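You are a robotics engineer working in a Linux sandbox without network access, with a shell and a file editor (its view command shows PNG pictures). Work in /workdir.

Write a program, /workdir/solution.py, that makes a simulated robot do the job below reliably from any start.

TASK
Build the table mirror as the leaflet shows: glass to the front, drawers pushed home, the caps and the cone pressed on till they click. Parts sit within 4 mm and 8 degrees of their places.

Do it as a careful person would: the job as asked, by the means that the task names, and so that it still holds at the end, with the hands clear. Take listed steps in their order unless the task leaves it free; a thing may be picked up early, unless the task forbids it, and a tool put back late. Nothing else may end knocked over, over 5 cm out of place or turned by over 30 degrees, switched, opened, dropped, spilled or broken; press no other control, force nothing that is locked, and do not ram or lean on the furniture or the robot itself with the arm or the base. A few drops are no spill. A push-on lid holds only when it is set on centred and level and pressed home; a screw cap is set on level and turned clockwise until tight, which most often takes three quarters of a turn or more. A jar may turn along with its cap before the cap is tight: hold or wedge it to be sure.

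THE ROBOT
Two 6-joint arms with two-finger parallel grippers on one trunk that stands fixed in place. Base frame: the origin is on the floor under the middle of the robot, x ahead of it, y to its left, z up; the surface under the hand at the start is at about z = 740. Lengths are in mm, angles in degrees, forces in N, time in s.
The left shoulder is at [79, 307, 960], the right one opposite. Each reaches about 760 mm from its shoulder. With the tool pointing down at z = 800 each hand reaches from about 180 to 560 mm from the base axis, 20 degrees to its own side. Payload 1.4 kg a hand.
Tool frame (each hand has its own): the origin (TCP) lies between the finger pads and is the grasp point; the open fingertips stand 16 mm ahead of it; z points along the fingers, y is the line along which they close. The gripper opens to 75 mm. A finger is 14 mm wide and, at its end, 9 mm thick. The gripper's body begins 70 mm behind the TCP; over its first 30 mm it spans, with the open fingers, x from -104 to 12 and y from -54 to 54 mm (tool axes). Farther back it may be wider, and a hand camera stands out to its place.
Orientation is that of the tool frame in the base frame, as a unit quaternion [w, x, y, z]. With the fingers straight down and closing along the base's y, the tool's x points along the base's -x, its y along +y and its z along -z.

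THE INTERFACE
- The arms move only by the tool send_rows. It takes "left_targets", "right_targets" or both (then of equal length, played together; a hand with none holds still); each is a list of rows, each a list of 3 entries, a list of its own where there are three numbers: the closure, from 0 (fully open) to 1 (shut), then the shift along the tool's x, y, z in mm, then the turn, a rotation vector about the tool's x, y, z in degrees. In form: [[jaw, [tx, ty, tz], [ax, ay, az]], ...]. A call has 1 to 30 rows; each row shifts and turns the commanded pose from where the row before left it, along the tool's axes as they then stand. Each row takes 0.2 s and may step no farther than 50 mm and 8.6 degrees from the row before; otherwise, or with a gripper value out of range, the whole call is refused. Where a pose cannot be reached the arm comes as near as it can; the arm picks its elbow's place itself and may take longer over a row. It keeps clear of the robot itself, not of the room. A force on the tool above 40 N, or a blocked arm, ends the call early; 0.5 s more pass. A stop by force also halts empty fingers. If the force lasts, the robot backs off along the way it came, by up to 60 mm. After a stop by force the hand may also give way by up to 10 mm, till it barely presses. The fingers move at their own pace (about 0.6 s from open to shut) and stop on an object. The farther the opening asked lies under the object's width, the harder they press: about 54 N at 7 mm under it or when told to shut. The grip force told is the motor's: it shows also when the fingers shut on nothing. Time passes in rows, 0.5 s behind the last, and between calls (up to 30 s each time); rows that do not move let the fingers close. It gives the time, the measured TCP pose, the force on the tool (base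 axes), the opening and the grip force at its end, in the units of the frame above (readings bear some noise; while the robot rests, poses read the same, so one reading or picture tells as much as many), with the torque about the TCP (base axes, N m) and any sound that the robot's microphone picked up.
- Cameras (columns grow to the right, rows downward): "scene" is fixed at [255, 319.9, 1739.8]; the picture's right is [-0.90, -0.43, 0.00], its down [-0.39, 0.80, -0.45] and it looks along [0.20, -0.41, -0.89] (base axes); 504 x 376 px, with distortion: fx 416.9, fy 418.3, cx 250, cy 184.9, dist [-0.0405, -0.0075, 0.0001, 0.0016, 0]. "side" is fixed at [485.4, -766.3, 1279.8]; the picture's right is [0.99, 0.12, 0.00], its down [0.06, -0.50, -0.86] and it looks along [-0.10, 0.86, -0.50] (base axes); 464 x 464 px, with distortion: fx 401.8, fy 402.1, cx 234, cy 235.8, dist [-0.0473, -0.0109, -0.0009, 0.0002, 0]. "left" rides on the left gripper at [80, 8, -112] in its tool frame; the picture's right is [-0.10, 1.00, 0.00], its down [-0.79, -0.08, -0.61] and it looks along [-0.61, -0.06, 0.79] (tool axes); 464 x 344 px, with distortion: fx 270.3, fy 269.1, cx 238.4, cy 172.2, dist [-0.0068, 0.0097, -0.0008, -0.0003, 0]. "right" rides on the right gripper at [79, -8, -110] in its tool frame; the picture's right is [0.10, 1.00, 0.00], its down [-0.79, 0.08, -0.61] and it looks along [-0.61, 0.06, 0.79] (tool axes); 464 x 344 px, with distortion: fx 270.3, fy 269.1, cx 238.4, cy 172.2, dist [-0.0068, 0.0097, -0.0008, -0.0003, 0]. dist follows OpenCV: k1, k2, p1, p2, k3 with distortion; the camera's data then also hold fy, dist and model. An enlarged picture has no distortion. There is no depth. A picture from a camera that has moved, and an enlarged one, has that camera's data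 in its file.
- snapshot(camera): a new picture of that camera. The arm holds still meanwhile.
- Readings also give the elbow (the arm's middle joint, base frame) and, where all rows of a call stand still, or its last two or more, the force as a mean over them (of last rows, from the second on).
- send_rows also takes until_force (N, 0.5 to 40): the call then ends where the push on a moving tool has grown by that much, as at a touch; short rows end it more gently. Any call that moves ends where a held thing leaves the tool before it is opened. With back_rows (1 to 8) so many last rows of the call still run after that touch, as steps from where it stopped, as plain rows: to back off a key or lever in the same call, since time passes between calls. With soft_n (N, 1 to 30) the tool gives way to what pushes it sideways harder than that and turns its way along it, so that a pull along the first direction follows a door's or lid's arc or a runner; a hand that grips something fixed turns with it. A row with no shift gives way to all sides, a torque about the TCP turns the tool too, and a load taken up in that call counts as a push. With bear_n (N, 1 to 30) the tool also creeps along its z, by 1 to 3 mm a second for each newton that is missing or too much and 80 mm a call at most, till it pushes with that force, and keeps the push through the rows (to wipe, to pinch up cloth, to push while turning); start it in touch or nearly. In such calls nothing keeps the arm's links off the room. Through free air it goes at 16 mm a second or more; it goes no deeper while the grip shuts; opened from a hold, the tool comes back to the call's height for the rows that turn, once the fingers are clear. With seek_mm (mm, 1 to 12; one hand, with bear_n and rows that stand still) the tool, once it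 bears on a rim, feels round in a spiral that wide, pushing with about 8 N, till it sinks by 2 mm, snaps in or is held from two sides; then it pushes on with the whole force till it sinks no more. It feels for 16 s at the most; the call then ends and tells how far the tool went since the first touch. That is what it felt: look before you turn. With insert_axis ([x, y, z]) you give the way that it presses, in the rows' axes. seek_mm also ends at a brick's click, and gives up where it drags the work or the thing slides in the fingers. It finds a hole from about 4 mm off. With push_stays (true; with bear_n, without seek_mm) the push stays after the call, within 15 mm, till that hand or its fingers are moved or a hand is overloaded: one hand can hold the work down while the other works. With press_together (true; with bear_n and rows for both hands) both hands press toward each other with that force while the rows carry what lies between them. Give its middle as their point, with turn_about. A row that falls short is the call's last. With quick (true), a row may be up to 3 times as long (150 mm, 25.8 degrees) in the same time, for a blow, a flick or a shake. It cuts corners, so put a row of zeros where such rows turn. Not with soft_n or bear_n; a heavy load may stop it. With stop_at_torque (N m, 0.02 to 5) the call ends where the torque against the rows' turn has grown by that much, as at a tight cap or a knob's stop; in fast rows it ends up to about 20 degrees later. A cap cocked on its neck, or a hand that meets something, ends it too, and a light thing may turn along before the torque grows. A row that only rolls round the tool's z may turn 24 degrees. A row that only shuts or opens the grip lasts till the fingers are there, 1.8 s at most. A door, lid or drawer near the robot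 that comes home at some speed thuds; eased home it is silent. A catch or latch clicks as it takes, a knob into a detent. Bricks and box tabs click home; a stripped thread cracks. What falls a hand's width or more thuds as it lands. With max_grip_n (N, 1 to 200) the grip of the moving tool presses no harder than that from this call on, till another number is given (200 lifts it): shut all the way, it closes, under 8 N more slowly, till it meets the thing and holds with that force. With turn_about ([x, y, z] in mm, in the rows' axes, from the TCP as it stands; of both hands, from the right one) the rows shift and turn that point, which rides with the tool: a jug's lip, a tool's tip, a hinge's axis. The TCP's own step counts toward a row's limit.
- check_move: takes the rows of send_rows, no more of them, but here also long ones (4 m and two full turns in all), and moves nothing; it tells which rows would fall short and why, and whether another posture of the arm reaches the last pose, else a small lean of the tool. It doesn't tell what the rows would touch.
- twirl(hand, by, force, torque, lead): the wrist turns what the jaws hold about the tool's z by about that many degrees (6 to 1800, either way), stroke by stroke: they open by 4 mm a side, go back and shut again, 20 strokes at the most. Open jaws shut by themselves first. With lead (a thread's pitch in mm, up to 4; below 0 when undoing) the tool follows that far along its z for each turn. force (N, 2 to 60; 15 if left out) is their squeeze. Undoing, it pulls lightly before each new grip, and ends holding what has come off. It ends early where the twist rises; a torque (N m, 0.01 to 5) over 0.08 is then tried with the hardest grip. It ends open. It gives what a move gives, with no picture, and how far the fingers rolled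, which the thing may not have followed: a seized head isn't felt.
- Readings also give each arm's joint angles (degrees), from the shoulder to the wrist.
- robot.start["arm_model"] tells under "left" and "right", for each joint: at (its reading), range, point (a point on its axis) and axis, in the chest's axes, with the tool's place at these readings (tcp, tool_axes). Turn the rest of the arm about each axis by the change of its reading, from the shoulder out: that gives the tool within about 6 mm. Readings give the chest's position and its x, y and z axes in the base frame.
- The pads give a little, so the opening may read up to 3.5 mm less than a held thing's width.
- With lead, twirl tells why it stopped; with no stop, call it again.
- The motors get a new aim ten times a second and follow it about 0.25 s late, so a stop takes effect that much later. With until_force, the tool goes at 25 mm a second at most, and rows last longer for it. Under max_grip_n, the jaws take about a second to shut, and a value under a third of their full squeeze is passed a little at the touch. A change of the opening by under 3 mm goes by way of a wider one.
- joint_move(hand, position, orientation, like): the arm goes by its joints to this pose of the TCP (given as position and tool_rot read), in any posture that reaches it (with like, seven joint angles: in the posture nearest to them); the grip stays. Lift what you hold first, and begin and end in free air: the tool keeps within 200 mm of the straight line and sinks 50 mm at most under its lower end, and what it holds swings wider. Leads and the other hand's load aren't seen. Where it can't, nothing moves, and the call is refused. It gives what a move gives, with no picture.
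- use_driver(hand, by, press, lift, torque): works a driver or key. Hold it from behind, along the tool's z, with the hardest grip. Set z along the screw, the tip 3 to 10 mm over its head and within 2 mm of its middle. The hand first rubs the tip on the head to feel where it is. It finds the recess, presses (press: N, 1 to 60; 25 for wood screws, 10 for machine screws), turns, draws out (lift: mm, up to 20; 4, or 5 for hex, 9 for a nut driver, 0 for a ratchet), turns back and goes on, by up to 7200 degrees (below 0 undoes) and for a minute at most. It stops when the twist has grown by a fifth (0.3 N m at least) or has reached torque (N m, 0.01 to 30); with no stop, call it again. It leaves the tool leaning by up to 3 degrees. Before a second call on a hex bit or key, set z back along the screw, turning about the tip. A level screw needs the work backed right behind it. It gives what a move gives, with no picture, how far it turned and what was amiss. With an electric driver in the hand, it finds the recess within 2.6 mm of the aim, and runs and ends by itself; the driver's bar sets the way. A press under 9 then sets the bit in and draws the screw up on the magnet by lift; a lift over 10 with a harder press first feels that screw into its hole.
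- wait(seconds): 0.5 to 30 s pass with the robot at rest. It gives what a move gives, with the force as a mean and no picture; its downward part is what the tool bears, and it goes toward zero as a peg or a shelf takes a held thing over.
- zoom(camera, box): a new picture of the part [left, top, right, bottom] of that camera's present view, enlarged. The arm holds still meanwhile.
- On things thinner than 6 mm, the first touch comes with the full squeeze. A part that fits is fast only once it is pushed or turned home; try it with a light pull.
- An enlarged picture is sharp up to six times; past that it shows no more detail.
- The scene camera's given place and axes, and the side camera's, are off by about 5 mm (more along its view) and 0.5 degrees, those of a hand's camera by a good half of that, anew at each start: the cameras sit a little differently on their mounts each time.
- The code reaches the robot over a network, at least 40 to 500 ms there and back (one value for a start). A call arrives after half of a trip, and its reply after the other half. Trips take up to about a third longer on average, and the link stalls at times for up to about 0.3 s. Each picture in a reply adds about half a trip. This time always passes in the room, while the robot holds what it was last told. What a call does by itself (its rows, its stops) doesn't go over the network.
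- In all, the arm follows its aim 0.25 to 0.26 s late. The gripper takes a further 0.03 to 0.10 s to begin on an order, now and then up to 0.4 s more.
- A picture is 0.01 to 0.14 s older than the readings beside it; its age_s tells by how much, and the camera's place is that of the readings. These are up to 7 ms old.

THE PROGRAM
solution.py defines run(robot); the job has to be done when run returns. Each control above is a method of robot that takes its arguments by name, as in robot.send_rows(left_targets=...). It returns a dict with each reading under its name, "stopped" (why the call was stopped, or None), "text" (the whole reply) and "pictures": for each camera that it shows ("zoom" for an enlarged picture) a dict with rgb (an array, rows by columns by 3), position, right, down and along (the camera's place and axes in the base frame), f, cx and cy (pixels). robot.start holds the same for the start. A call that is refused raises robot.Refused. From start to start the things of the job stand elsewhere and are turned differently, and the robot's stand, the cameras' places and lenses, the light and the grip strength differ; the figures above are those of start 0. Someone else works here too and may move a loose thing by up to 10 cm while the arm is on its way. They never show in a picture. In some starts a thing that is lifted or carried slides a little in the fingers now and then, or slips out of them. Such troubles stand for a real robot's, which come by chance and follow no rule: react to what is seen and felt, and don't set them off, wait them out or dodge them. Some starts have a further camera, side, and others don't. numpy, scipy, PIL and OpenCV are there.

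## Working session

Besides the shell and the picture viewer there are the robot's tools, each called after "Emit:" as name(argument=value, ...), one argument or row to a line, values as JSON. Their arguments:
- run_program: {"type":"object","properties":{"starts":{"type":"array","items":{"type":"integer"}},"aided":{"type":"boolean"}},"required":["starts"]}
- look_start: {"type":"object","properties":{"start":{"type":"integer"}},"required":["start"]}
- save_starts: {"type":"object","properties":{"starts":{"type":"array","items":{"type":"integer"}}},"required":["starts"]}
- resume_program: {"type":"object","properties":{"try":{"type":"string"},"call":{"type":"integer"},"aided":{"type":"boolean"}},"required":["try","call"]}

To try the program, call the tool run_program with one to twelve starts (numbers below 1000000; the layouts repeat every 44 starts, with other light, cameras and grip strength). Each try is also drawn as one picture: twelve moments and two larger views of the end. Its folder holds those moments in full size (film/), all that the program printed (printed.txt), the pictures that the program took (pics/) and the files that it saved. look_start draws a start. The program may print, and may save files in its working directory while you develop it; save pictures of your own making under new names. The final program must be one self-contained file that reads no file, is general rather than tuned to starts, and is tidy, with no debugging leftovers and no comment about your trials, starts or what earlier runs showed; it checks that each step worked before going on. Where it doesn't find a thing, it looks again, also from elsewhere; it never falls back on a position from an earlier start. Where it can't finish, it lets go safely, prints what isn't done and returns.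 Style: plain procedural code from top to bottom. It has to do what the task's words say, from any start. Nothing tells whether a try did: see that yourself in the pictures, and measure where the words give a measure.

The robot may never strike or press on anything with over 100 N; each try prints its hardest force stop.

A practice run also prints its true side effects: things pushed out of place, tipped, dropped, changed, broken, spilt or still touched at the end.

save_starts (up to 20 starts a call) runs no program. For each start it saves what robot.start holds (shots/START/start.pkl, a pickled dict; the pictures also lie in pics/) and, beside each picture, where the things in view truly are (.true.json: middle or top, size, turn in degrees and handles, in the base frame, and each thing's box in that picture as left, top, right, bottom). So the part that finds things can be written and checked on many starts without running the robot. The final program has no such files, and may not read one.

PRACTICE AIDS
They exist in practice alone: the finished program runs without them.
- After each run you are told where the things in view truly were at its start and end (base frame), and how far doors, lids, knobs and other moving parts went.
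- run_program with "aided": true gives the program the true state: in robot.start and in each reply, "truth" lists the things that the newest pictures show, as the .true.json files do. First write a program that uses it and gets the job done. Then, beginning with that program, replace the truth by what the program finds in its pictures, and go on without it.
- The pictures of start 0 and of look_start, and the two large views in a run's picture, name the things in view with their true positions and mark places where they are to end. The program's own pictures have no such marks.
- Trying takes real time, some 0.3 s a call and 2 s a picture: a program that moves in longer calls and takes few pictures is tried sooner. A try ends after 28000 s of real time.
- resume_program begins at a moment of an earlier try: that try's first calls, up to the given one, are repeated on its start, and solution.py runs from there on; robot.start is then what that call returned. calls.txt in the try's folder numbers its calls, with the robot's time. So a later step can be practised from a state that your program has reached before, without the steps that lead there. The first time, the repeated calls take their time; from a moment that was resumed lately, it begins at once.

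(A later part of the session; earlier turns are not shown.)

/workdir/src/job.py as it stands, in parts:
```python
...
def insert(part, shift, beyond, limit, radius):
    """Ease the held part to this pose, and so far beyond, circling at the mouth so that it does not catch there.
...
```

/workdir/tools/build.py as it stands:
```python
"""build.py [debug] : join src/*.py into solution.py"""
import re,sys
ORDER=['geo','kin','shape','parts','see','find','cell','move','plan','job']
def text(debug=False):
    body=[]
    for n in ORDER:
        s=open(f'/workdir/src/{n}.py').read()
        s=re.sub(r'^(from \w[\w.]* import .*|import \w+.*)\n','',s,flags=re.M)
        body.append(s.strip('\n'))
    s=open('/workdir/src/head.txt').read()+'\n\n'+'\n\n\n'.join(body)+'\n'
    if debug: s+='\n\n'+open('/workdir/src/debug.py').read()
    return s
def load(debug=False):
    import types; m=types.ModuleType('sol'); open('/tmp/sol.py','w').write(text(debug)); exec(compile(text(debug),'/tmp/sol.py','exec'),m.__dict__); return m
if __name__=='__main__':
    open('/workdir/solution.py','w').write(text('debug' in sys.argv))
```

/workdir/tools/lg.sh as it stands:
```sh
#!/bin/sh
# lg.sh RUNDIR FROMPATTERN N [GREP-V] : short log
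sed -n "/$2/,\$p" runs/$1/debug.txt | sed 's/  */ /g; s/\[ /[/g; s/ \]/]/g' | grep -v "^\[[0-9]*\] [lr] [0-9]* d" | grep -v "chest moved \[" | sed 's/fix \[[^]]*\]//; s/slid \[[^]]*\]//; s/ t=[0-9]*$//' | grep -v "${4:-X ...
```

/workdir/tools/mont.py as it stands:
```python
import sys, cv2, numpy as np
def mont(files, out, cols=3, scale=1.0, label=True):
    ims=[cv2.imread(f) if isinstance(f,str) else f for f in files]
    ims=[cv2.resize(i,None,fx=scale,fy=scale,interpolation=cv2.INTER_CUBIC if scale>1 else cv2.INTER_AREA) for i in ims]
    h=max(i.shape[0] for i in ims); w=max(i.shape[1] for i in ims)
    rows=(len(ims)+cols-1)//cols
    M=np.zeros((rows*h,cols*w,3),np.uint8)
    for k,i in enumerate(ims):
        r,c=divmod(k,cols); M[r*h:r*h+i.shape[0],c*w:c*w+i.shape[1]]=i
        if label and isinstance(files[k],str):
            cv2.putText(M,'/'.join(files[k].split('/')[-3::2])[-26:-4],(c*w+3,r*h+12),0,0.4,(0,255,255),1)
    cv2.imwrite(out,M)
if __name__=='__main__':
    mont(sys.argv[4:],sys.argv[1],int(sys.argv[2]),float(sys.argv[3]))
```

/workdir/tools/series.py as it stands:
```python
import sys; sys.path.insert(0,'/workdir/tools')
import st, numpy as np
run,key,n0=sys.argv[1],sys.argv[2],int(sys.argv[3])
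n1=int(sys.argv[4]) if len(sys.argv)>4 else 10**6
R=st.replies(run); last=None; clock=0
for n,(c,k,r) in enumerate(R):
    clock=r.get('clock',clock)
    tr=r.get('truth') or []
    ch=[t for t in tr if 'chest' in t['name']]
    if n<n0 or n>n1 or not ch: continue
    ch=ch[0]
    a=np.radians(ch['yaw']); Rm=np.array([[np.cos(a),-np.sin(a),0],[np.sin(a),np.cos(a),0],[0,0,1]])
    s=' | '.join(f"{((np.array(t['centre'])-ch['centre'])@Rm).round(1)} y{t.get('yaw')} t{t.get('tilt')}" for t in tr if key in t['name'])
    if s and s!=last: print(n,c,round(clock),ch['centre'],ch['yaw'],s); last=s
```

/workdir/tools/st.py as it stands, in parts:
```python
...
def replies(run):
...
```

```bash
cd /workdir; sh tools/lg.sh 025_start2 "TAKE dish" 70
```

```text
[223] TAKE dish left pitch 44 w 44.2 cost 3.5
[227] LOOK l dish found  m 311/359 0.46(0.80,0.38,76)
[227] dish moved [0. 0.2 0.2 0.2 -0.2 0.] inchest [-419.8 37.9 -7.8] r[-0.2 -0.4 123.1] err [-1.6 2.4 0.1] ttilt 0
[229] LOOK l dish found  m 138/160
[229] dish moved [0.5 -0.2 -0.1 0. 0.1 -0.] inchest [-419.9 38.4 -8.] r[-0.3 -0.3 123.1] err [-1.7 3. -0.] ttilt 0
[232] APPROACH
[235] LOOK r chest found  m 592/824 0.61(0.75,0.73,272)
[236] LOOK l chest found  m 463/611 0.59(0.80,0.62,78) 0.60(0.82,0.61,80)
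[236] held dish  inchest [-42. -20.7 116.] r[-0.3 1.2 75.1] err [0.4 2.4 -0.] ttilt 1
[237] LINE_UP
[238] LOOK r chest found  m 557/792 0.60(0.73,0.74,250)
[240] LOOK l chest found  m 729/1037 0.54(0.85,0.48,256) 0.55(0.86,0.48,256)
[240] held dish  inchest [-40.6 -19.5 71.1] r[0.8 -0.3 75.] err [0.1 2.3 0.1] ttilt 1
[241] ACROSS r 0.66(0.74,0.85,534) 0.36(0.82,0.20,50) held dish by [-0.7 -1.8 0.8 -0.1 -0.1 0.] inchest [-41.3 -21.3 72.] r[0.7 -0.3 75.1] err [-0.7 0.5 0.9] ttilt 1
[243] LOOK r chest found  m 555/796 0.58(0.71,0.72,248)
[245] LOOK l chest found  m 680/964 0.47(0.81,0.41,300) 0.49(0.84,0.39,295)
[245] held dish  inchest [-39.5 -16.4 60.5] r[0.4 -0.4 75.1] err [0.5 2.7 0.4] ttilt 1
[246] ACROSS r 0.67(0.75,0.85,531) 0.37(0.81,0.22,47) held dish by [-0.6 -2. 0.6 -0.2 -0.1 0.] inchest [-40.1 -18.4 61.] r[0.2 -0.4 75.1] err [-0.1 0.7 1.] ttilt 1
[247] lag [0.8 -0.5 -4.5]
[247] STUCK dish []
[248] LINE_UP
[249] LOOK r chest found  m 572/802 0.56(0.71,0.70,252)
[251] LOOK l chest found  m 675/971 0.51(0.82,0.47,277) 0.52(0.85,0.45,274)
[251] held dish  inchest [-40.2 -17.1 64.] r[0.2 0.3 74.8] err [0.8 2.6 1.] ttilt 0
[252] ACROSS r 0.68(0.76,0.85,527) 0.37(0.87,0.19,46) held dish by [-0.6 -1.9 0.5 -0.1 -0. 0.] inchest [-40.8 -18.9 64.5] r[0.1 0.3 74.8] err [0.2 0.8 0.5] ttilt 0
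[254] LOOK r chest found  m 560/796 0.57(0.71,0.72,250)
[256] LOOK l chest found  m 685/966 0.49(0.83,0.42,292) 0.50(0.85,0.42,288)
[256] held dish  inchest [-39.3 -17.4 62.] r[0.4 -0.1 75.] err [0.2 2.6 0.9] ttilt 1
[257] ACROSS r 0.68(0.76,0.85,531) 0.38(0.86,0.20,46) held dish by [-0.7 -2.1 0.6 -0.1 -0.1 0.] inchest [-40. -19.5 62.6] r[0.2 -0.1 75.1] err [-0.5 0.6 1.5] ttilt 1
[258] lag [1.3 -0.4 -4.3]
[258] STUCK dish []
[259] LINE_UP
[260] LOOK r chest found  m 570/800 0.58(0.72,0.72,253)
[262] LOOK l chest found  m 693/975 0.48(0.82,0.41,269) 0.51(0.86,0.42,265)
[262] held dish  inchest [-39.7 -16.1 64.] r[-0.1 0.5 75.1] err [0.9 2.3 1.] ttilt 0
[263] ACROSS r 0.68(0.76,0.85,524) 0.38(0.85,0.20,49) held dish by [-0.5 -1.8 0.5 -0. -0.1 0.] inchest [-40.3 -17.9 64.5] r[-0.2 0.4 75.1] err [0.4 0.5 1.4] ttilt 0
[265] LOOK r chest found  m 565/798 0.57(0.71,0.72,252)
[267] LOOK l chest found  m 682/975 0.49(0.82,0.42,282) 0.50(0.85,0.42,278)
[267] held dish  inchest [-39. -18.8 62.3] r[0.1 -0.3 75.1] err [0.7 2.5 0.3] ttilt 1
[268] ACROSS r 0.67(0.76,0.84,531) 0.38(0.86,0.20,48) held dish by [-0.7 -2.2 0.6 -0.2 -0.1 0.] inchest [-39.7 -21. 62.9] r[-0.2 -0.3 75.1] err [0.1 0.3 0.8] ttilt 1
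[269] lag [-0.4 -1.8 -4.8]
[269] STUCK dish []
[270] LINE_UP
[271] LOOK r chest found  m 566/797 0.58(0.72,0.73,254)
[273] LOOK l chest found  m 676/963 0.50(0.81,0.45,288) 0.48(0.84,0.39,283)
[273] held dish  inchest [-40.2 -19.5 64.7] r[0.1 -0.1 74.6] err [0.4 2.5 0.7] ttilt 1
[274] ACROSS r 0.67(0.75,0.85,531) 0.36(0.82,0.19,47) held dish by [-0.6 -2. 0.4 -0.1 -0. 0.] inchest [-40.8 -21.5 65.1] r[0. -0. 74.6] err [-0.2 0.5 1.1] ttilt 1
[276] LOOK r chest found  m 566/792 0.58(0.72,0.73,251)
[278] LOOK l chest found  m 677/956 0.49(0.83,0.42,285) 0.50(0.85,0.41,279)
[278] held dish  inchest [-40.6 -14.6 62.8] r[0.2 0. 75.1] err [1.1 2.1 0.8] ttilt 1
[279] ACROSS r 0.68(0.76,0.85,536) 0.37(0.86,0.19,49) held dish by [-0.6 -2. 0.4 -0.1 -0.1 -0.] inchest [-41.2 -16.6 63.2] r[0.1 -0. 75.1] err [0.5 0.1 1.2] ttilt 1
[281] LOOK r chest found  m 566/793 0.57(0.71,0.72,252)
[283] LOOK l chest found  m 684/964 0.50(0.83,0.43,292) 0.49(0.86,0.39,288)
[283] held dish  inchest [-39. -14.9 61.5] r[0.3 -0.2 75.2] err [0.8 2.9 0.5] ttilt 1
[284] ACROSS r 0.67(0.75,0.85,534) 0.37(0.87,0.19,47) held dish by [-0.6 -2.2 0.5 -0.1 -0.1 -0.] inchest [-39.6 -17.1 62.1] r[0.1 -0.2 75.2] err [0.1 0.7 1.] ttilt 1
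[285] lag [1.3 2.1 -4.1]
[285] STUCK dish []
[286] LINE_UP
[287] LOOK r chest found  m 565/798 0.57(0.71,0.73,254)
[289] LOOK l chest found  m 682/961 0.51(0.83,0.45,279) 0.52(0.86,0.44,272)
[289] held dish  inchest [-39.3 -15.4 63.] r[0. 0.3 75.] err [1. 1.6 1.] ttilt 0
[290] ACROSS r 0.68(0.76,0.85,529) 0.36(0.84,0.19,50) held dish by [-0.5 -1.9 0.4 -0. -0. -0.] inchest [-39.8 -17.3 63.4] r[0. 0.3 75.] err [0.5 -0.2 1.3] ttilt 0
[292] LOOK r chest found  m 564/796 0.58(0.72,0.73,252)
[294] LOOK l chest found  m 688/974 0.48(0.82,0.40,277) 0.52(0.86,0.45,272)
[294] held dish  inchest [-39.1 -16.3 63.] r[-0.2 0. 74.9] err [0.6 1.6 1.] ttilt 0
[295] ACROSS r 0.67(0.75,0.85,528) 0.38(0.85,0.21,50) held dish by [-0.6 -2.1 0.4 -0. -0. 0.] inchest [-39.7 -18.3 63.5] r[-0.3 0. 74.9] err [0. -0.5 1.4] ttilt 0
[297] LOOK r chest found  m 559/797 0.58(0.71,0.73,252)
[299] LOOK l chest found  m 681/958 0.48(0.85,0.38,319) 0.51(0.88,0.40,317)
[299] held dish  inchest [-40.8 -16.8 60.3] r[0.1 -0.2 75.1] err [0.6 2.1 0.3] ttilt 1
[300] ACROSS r 0.69(0.76,0.85,528) 0.36(0.79,0.22,50) held dish by [-0.6 -2.3 0.4 -0.2 -0.1 0.] inchest [-41.4 -19.1 60.8] r[-0.1 -0.2 75.1] err [-0. -0.1 0.7] ttilt 1
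```

```bash
cd /workdir; export OMP_NUM_THREADS=1; sed -n '/TAKE dish/,$p' runs/025_start2/debug.txt | grep -E "^\[(24[2-9]|25[0-9])\]   [lr] " | cut -c1-170; python3 tools/series.py 025_start2 dish 240 275; cat tools/st.py; ls runs/025_start2/dbg | sed -n 1,400p | tr '\n' ' ' | cut -c1-100
```

```text
[242]   l 5 d[  1.6  -2.4 -10.5]  p[449.1  23.5 819.8] F[-1.   1.1 -0.3] gap 42.5 
[247]   l 20 d[ 1.5 -2.  -9.3]  p[450.6  22.9 814.2] F[-4.4  3.7 11.6] gap 42.5 
[248]   l 4 d[-1.   1.1 15.4]  p[449.5  24.2 823.9] F[-0.3  1.   0. ] gap 42.5 
[253]   l 3 d[-0.2 -0.6 -3.2]  p[448.1  23.5 821.5] F[-1.2 -0.5 -0.8] gap 42.5 
[258]   l 20 d[  2.6  -2.4 -10.8]  p[450.8  22.9 814.1] F[-6.4  4.9 14. ] gap 42.5 
[259]   l 4 d[-1.   1.1 15.4]  p[449.9  22.9 823.7] F[-0.4 -0.6 -0.3] gap 42.5 
240 zoom 440 [443.0, -26.0, 785.0] -123.0 [-40.8 -21.7  42. ] y-57.0 t1
242 send_rows 445 [443.0, -26.0, 785.0] -123.0 [-40.2 -18.9  31. ] y-57.0 t1
247 send_rows 453 [443.0, -26.0, 785.0] -123.0 [-41.3 -17.3  26. ] y-57.0 t0
248 send_rows 455 [443.0, -26.0, 785.0] -123.0 [-41.  -19.5  34. ] y-57.0 t0
252 zoom 455 [443.0, -26.0, 785.0] -123.0 [-41.  -19.5  35. ] y-57.0 t0
253 send_rows 459 [443.0, -26.0, 785.0] -123.0 [-39.6 -19.8  33. ] y-57.0 t1
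254 snapshot 459 [443.0, -26.0, 785.0] -123.0 [-39.6 -19.8  32. ] y-57.0 t1
258 send_rows 468 [443.0, -26.0, 785.0] -123.0 [-41.3 -17.3  26. ] y-57.0 t0
259 send_rows 469 [443.0, -26.0, 785.0] -123.0 [-40.7 -18.1  34. ] y-57.0 t0
264 send_rows 474 [443.0, -26.0, 785.0] -123.0 [-39.9 -21.2  33. ] y-57.0 t1
269 send_rows 482 [443.0, -26.0, 785.0] -123.0 [-41.3 -17.3  26. ] y-57.0 t1
270 send_rows 484 [443.0, -26.0, 785.0] -123.0 [-40.8 -21.7  35. ] y-57.0 t1
275 send_rows 489 [443.0, -26.0, 785.0] -123.0 [-41.8 -16.4  33. ] y-57.0 t1
"""at(run, n): module with the state of a run after call n, whose robot replays the recorded replies"""
import sys,os,pickle; sys.path.insert(0,'/workdir/tools')
os.environ['REPLAY']='1'
import build, numpy as np, cv2
from mont import mont
_R={}
def replies(run):
    if run not in _R:
        out=[]
        with open(f'/workdir/runs/{run}/replies.pkl','rb') as f:
            out.append((None,None,pickle.load(f)))
            try:
                while True: out.append(pickle.load(f))
            except EOFError: pass
        _R[run]=out
    return _R[run]
class Robot:
    class Refused(Exception): pass
    def __init__(s,run,n):
        s.R=replies(run); s.n=n
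        s.start=next(r[2] for r in s.R[n::-1] if 'left_position' in r[2])
    def __getattr__(s,control):
        def f(**kw):
            s.n+=1; c,k,r=s.R[s.n]
            assert c==control,(s.n,c,control)
            return dict(r,pictures={c:dict(p,rgb=cv2.imdecode(p['rgb'],1)) for c,p in r.get('pictures',{}).items()})
        return f
os.makedirs('/tmp/w',exist_ok=True)
m=build.load(True)
m._say=lambda *a:print(*a)
def at(run,n):
    os.chdir('/tmp/w')
    m.restore(Robot(run,n),run,n)
    m._D['last']=next((r[2]['truth'] for r in replies(run)[n::-1] if r[2].get('truth')),[])
    return m
def draw(view,things,others=(),scale=2,col=(0,255,255),sp=6,r=10):
    im=cv2.resize(view['rgb'][...,::-1],None,fx=scale,fy=scale,interpolation=cv2.INTER_CUBIC).copy()
    if things:
        for p in m.project(view,m.outline(view,things,others,spacing=sp)[0])[0]:
            q=(p+0.5)*scale-0.5
            cv2.circle(im,(int(q[0]*16),int(q[1]*16)),r,col,-1,cv2.LINE_AA,4)
    return im
def show(hand,scale=2,sp=7,r=14,out='/workdir/v/a.png',which=None,extra=()):
    T=m.tool_pose(hand)
    th=[m.thing(n) for n in m.PLACE]+m.load_of(hand,T)+list(extra); ot=[p+(1.0,) for p in m.gripper_at(T,m.read_gap(hand))]
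    vs=m.JOB['views'] if which is None else [m.JOB['views'][which]]
    ims=[draw(v,th,ot,scale,sp=sp,r=r) for v in vs]
    h=min(len(i) for i in ims)
    cv2.imwrite(out,np.hstack([i[:h] for i in ims]))
0011s.jpg 0015.jpg 0019.jpg 0021.jpg 0026.jpg 0030.jpg 0032.jpg 0036.jpg 0038.jpg 0043.jpg 0046.jpg 
```

```bash
cd /workdir; export OMP_NUM_THREADS=1; for r in 025_start10 025_start11; do echo == $r; grep -B3 -E "TROUBLE" runs/$r/debug.txt | grep -v "does not go" | sed 's/  */ /g' | cut -c1-190 | head -40; done; grep -l "left the fingers" runs/*/debug.txt; grep -c "left the fingers" runs/02*/debug.txt
```

```text
== 025_start10
[133] PUT_DOWN t=218
[133] APPROACH t=218
[134] l 23 d[ -0.7 -98.2 52.6] p[408.8 297.2 803.1] F[-1.7 0.8 -0.1] gap 16.5 {'stopped': 'stopped in row 10 (left hand): the held thing left the tool; the commanded pose is now the measured
[134] TROUBLE the green drawer has left the fingers
--
[211] r 20 d[-322.2 -322.6 121.4] p[ 152.1 -364.8 998. ] F[-0.5 0.8 -0.7] gap 75.1 
[212] l 17 d[ 345.9 -148.9 -107.1] p[501.7 308.3 821. ] F[-1.7 0. -0.3] gap 75.1 
[213] LOOK l pink drawer gone fix [ 0.9 -0.4 0.1] m 152/330 0.06(0.13,0.18,180)
[213] TROUBLE the pink drawer is not seen where it was
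--
[309] l 3 d[-0.5 0.7 19.6] p[513.4 237.8 790.5] F[ 0.2 0.2 -0.5] gap 42.1 
[309] APPROACH t=505
[310] l 24 d[-107.9 -100.8 99.3] p[498.3 202.2 886.4] F[-3.9 0.9 -0.8] gap 0.0 {'stopped': 'stopped in row 11 (left hand): the held thing left the tool; the commanded pose is now the measure
[310] TROUBLE the dish has left the fingers
--
[467] r 3 d[ 0. -0.2 19.9] p[390.4 -71.1 795.9] F[ 0.7 -0.1 -1.2] gap 25.8 
[467] APPROACH t=780
[468] r 17 d[ 83.4 72. 199. ] p[458.7 -32.1 996.3] F[1. 0.1 0.9] gap 0.1 {'stopped': 'stopped in row 16 (right hand): the held thing left the tool; the commanded pose is now the measured one
[468] TROUBLE the cap 1 has left the fingers
--
[506] r 24 d[-357.9 80. 145.4] p[ 154.7 -366.3 998.3] F[ 1.1 -0.6 0.1] gap 36.1 
[507] l 11 d[ -50.9 131.7 -209.4] p[270.3 298.1 799. ] F[ 0.2 -0.1 1.2] gap 47.1 
[508] LOOK l cap 1 gone fix [ 0. -0.5 -0. ] m 160/201 0.06(0.20,0.00,34)
[508] TROUBLE the cap 1 is not seen where it was
--
[522] l 2 d[-0.1 -2.7 -6.7] p[272.2 283.3 754.9] F[0.6 0. 3.6] gap 47.1 
[523] l 1 d[ 1.2 -0.6 0.4] p[273.1 283.3 755.6] F[-0.8 -0.6 0.1] gap 47.1 
[524] l 1 d[0. 0. 0.] {'max_grip_n': 40} p[273.5 282.5 755.4] F[ 0.1 0.6 -0.1] gap 0.0 
[524] TROUBLE the fingers did not close on the cap 1
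== 025_start11
[106] r 19 d[-343.4 -259.1 74. ] p[ 149.7 -364.9 999. ] F[ 0.5 1.2 -1.6] gap 74.8 
[107] l 14 d[ 229.3 -199.1 -124.9] p[412.7 243.3 832.9] F[-2. 0.4 0.6] gap 75.0 
[108] LOOK l green drawer gone fix [ 0.8 -1.3 1.5] m 435/650 0.13(0.22,0.39,160)
[108] TROUBLE the green drawer is not seen where it was
--
[181] l 3 d[-0.6 -0.3 20.5] p[498.6 233.4 790.3] F[ 0.1 0.4 -1. ] gap 57.4 
[181] APPROACH t=322
[182] l 16 d[-179.9 -174.4 43.1] p[331.4 69.8 860.2] F[-0.4 1.2 -0.1] gap 16.5 {'stopped': 'stopped in row 15 (left hand): the held thing left the tool; the commanded pose is now the measure
[182] TROUBLE the green drawer has left the fingers
--
[427] lag [-0. -1.1 -5.2]
[427] STUCK dish []
[428] r 4 d[ 1.4 -0.5 15.5] p[453.2 22.9 825.4] F[-0.5 0.3 -1.2] gap 42.7 
--
[561] lag [-1.5 -0.5 -5.1]
[561] STUCK dish []
[562] r 4 d[ 1.4 -0.5 15.5] p[451.6 21.8 826.4] F[0.3 0.5 0.1] gap 42.7 
--
[695] lag [-0.2 1.9 -5.1]
[695] STUCK dish []
[696] r 4 d[-1.4 0.3 15.5] p[454.5 23.7 824.6] F[ 0.5 1.2 -0.1] gap 42.5 
--
[824] lag [ 0.2 2.3 -4.6]
[824] STUCK dish []
[825] r 4 d[-1.4 0.3 15.5] p[454.8 23.4 824.8] F[ 0.6 -0.7 -0.7] gap 42.5 
runs/022_start10/debug.txt
runs/022_start3/debug.txt
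runs/022_start6/debug.txt
runs/025_start10/debug.txt
runs/025_start11/debug.txt
runs/020_start0/debug.txt:0
runs/020_start5/debug.txt:0
runs/020_start8/debug.txt:0
runs/021_start0/debug.txt:0
runs/021_start5/debug.txt:0
runs/021_start8/debug.txt:0
runs/022_start1/debug.txt:0
runs/022_start10/debug.txt:1
runs/022_start2/debug.txt:0
runs/022_start3/debug.txt:1
runs/022_start4/debug.txt:0
runs/022_start6/debug.txt:1
runs/022_start7/debug.txt:0
runs/022_start9/debug.txt:0
runs/023_start9/debug.txt:0
runs/024_start9/debug.txt:0
runs/025_start10/debug.txt:3
runs/025_start11/debug.txt:1
runs/025_start12/debug.txt:0
runs/025_start2/debug.txt:0
runs/025_start4/debug.txt:0
runs/025_start6/debug.txt:0
runs/025_start7/debug.txt:0
runs/025_start9/debug.txt:0
```

```bash
cd /workdir; export OMP_NUM_THREADS=1; python3 - <<'E'
import sys; sys.path.insert(0,'tools')
import st
R=st.replies('025_start10')
for n in (133,134,135,212,213,214,309,310,311,467,468,469,507,508,523,524):
    c,k,r=R[n]
    print(n,c,round(r.get('clock',0),1),r.get('heard'),r.get('stopped'))
    if n in(134,468): print(r['text'][:900])
for n in (145,224,321,480,520,540):
    tr=next(r[2]['truth'] for r in R[n::-1] if r[2].get('truth'))
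    print(n,[(t['name'][:12],t['centre'],t.get('tilt')) for t in tr if any(k in t['name'] for k in ('drawer','dish','cap','chest'))])
E
```

```text
133 send_rows 215.3 None None
134 send_rows 217.9 None stopped in row 10 (left hand): the held thing left the tool; the commanded pose is now the measured one
clock: 217.9
left_position: [408.8, 297.2, 803.1]
left_tool_rot: [0.128, -0.113, 0.984, 0.057]
left_force: [-1.7, 0.8, -0.1]
left_moment: [0.02, -0.01, 0.05]
left_finger_gap: 16.5
left_gripper_force: 0.0
left_joint angles: [2.8, 25.2, 0.0, 115.7, 25.5, 98.7, 14.8]
left_elbow: [193.0, 294.6, 1200.2]
right_position: [153.4, -365.1, 996.5]
right_tool_rot: [0.002, 0.299, 0.954, 0.0]
right_force: [-1.0, 0.1, -0.4]
right_moment: [0.0, -0.04, -0.01]
right_finger_gap: 74.6
right_gripper_force: 0.1
right_joint angles: [-35.0, -25.1, 0.0, 120.2, 84.7, 89.9, -0.2]
right_elbow: [-13.9, -248.2, 1200.3]
left joints allow a turn about the tool's z of: [140.0, -100.0]
chest position: [-0.1, 0.0, 959.9]
chest axes: [[1.0, 0.0, 0.0], [0.0, 1.0, 0.0], [0.0, 0.0, 1.0]]
stopped in row 10 (left hand): the held thing left the tool; the commanded pose is now the measured one
135 wait 219.5 None None
212 send_rows 344.0 None None
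213 snapshot 0 None None
214 wait 346.2 None None
309 send_rows 484.6 None None
310 send_rows 487.4 None stopped in row 11 (left hand): the held thing left the tool; the commanded pose is now the measured one
311 wait 489.1 None None
467 send_rows 738.6 None None
468 send_rows 742.4 thud stopped in row 16 (right hand): the held thing left the tool; the commanded pose is now the measured one
clock: 742.4
left_position: [152.6, 363.2, 996.4]
left_tool_rot: [0.002, -0.302, 0.953, 0.001]
left_force: [-0.4, 0.3, -0.5]
left_moment: [0.04, -0.03, 0.0]
left_finger_gap: 75.0
left_gripper_force: 0.1
left_joint angles: [-34.5, -25.5, 0.0, 120.5, 84.9, 90.0, 0.6]
left_elbow: [-18.1, 246.3, 1196.4]
right_position: [458.7, -32.1, 996.3]
right_tool_rot: [0.356, -0.54, 0.735, 0.201]
right_force: [1.0, 0.1, 0.9]
right_moment: [-0.01, 0.03, 0.02]
right_finger_gap: 0.1
right_gripper_force: 27.9
right_joint angles: [27.3, 17.4, 0.0, 90.1, 31.3, 62.4, -34.7]
right_elbow: [146.8, -255.8, 1213.1]
right joints allow a turn about the tool's z of: [160.0, -80.0]
chest position: [-0.1, 0.0, 959.9]
chest axes: [[1.0, 0.0, 0.0], [0.0, 1.0, 0.0], [0.0, 0.0, 1.0]]
heard: thud
stopped in row 16 (right hand): the held thing left the tool; the commanded pose is now the measured one
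469 wait 744.0 None None
507 send_rows 807.8 None None
508 snapshot 0 None None
523 send_rows 833.4 None None
524 send_rows 835.6 None None
145 [('cream drawer', [463.0, 53.0, 785.0], 0), ('green mini d', [413.0, 315.0, 765.0], 0), ('pink mini dr', [560.0, 315.0, 765.0], 0), ('purple mini ', [456.0, -10.0, 777.0], 0), ('blue earring', [515.0, 240.0, 756.0], 0), ('white post c', [395.0, -80.0, 759.0], 0), ('white post c', [397.0, -150.0, 759.0], 0)]
224 [('cream drawer', [463.0, 53.0, 785.0], 0), ('green mini d', [455.0, 117.0, 777.0], 0), ('pink mini dr', [493.0, 303.0, 765.0], 0), ('purple mini ', [456.0, -10.0, 777.0], 0), ('blue earring', [515.0, 240.0, 756.0], 0), ('white post c', [395.0, -80.0, 759.0], 0), ('white post c', [397.0, -150.0, 759.0], 0)]
321 [('cream drawer', [463.0, 53.0, 785.0], 0), ('green mini d', [455.0, 117.0, 777.0], 0), ('pink mini dr', [456.0, 53.0, 777.0], 0), ('purple mini ', [456.0, -10.0, 777.0], 0), ('blue earring', [514.0, 239.0, 756.0], 0), ('white post c', [395.0, -80.0, 759.0], 0), ('white post c', [397.0, -150.0, 759.0], 0)]
480 [('cream drawer', [463.0, 53.0, 785.0], 0), ('green mini d', [455.0, 117.0, 777.0], 0), ('pink mini dr', [456.0, 53.0, 777.0], 0), ('purple mini ', [456.0, -10.0, 777.0], 0), ('blue earring', [443.0, 93.0, 808.0], 0), ('white post c', [396.0, -87.0, 759.0], 0), ('white post c', [397.0, -150.0, 759.0], 0)]
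520 [('cream drawer', [463.0, 53.0, 785.0], 0), ('green mini d', [455.0, 117.0, 777.0], 0), ('pink mini dr', [456.0, 53.0, 777.0], 0), ('purple mini ', [456.0, -10.0, 777.0], 0), ('blue earring', [443.0, 93.0, 808.0], 0), ('white post c', [396.0, -87.0, 759.0], 0), ('white post c', [489.0, -20.0, 910.0], 0)]
540 [('cream drawer', [463.0, 53.0, 785.0], 0), ('green mini d', [455.0, 117.0, 777.0], 0), ('pink mini dr', [456.0, 53.0, 777.0], 0), ('purple mini ', [456.0, -10.0, 777.0], 0), ('blue earring', [443.0, 93.0, 808.0], 0), ('white post c', [396.0, -87.0, 759.0], 0), ('white post c', [489.0, -20.0, 910.0], 0)]
```

```bash
cd /workdir; export OMP_NUM_THREADS=1; ls runs/025_start10/dbg/*s.jpg; grep -E "STOCK" runs/025_start10/debug.txt | cut -c1-120; python3 - <<'E'
import cv2,glob,numpy as np
fs=sorted(glob.glob('/workdir/runs/025_start10/dbg/*s.jpg'))
f=[x for x in fs if int(x[-9:-5])>468][0]
im=cv2.imread(f); print(f,im.shape)
cv2.imwrite('/workdir/v/a.png',cv2.resize(im,None,fx=1.8,fy=1.8))
E
```

```text
runs/025_start10/dbg/0011s.jpg
runs/025_start10/dbg/0142s.jpg
runs/025_start10/dbg/0221s.jpg
runs/025_start10/dbg/0318s.jpg
runs/025_start10/dbg/0475s.jpg
runs/025_start10/dbg/0516s.jpg
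runs/025_start10/dbg/0534s.jpg
runs/025_start10/dbg/0540s.jpg
[11] STOCK missing [] chest est [588.4 150.3 783.7] y59.7 t0.8 true [581.0, 146.0, 785.0] y60.0 t0
[142] STOCK missing [] chest est [469.5  57.5 785. ] y-89.9 t0.0 true [463.0, 53.0, 785.0] y-90.0 t0
[221] STOCK missing [] chest est [469.5  57.5 785. ] y-89.9 t0.0 true [463.0, 53.0, 785.0] y-90.0 t0
[318] STOCK missing [] chest est [469.5  57.5 785. ] y-89.9 t0.0 true [463.0, 53.0, 785.0] y-90.0 t0
[475] STOCK missing [] chest est [469.2  57.4 785. ] y-89.8 t0.0 true [463.0, 53.0, 785.0] y-90.0 t0
[516] STOCK missing [] chest est [469.2  57.4 785. ] y-89.7 t0.0 true [463.0, 53.0, 785.0] y-90.0 t0
[534] STOCK missing [] chest est [469.3  57.4 785. ] y-89.7 t0.0 true [463.0, 53.0, 785.0] y-90.0 t0
[540] STOCK missing [] chest est [469.3  57.4 785. ] y-89.7 t0.0 true [463.0, 53.0, 785.0] y-90.0 t0
/workdir/runs/025_start10/dbg/0475s.jpg (403, 601, 3)
```

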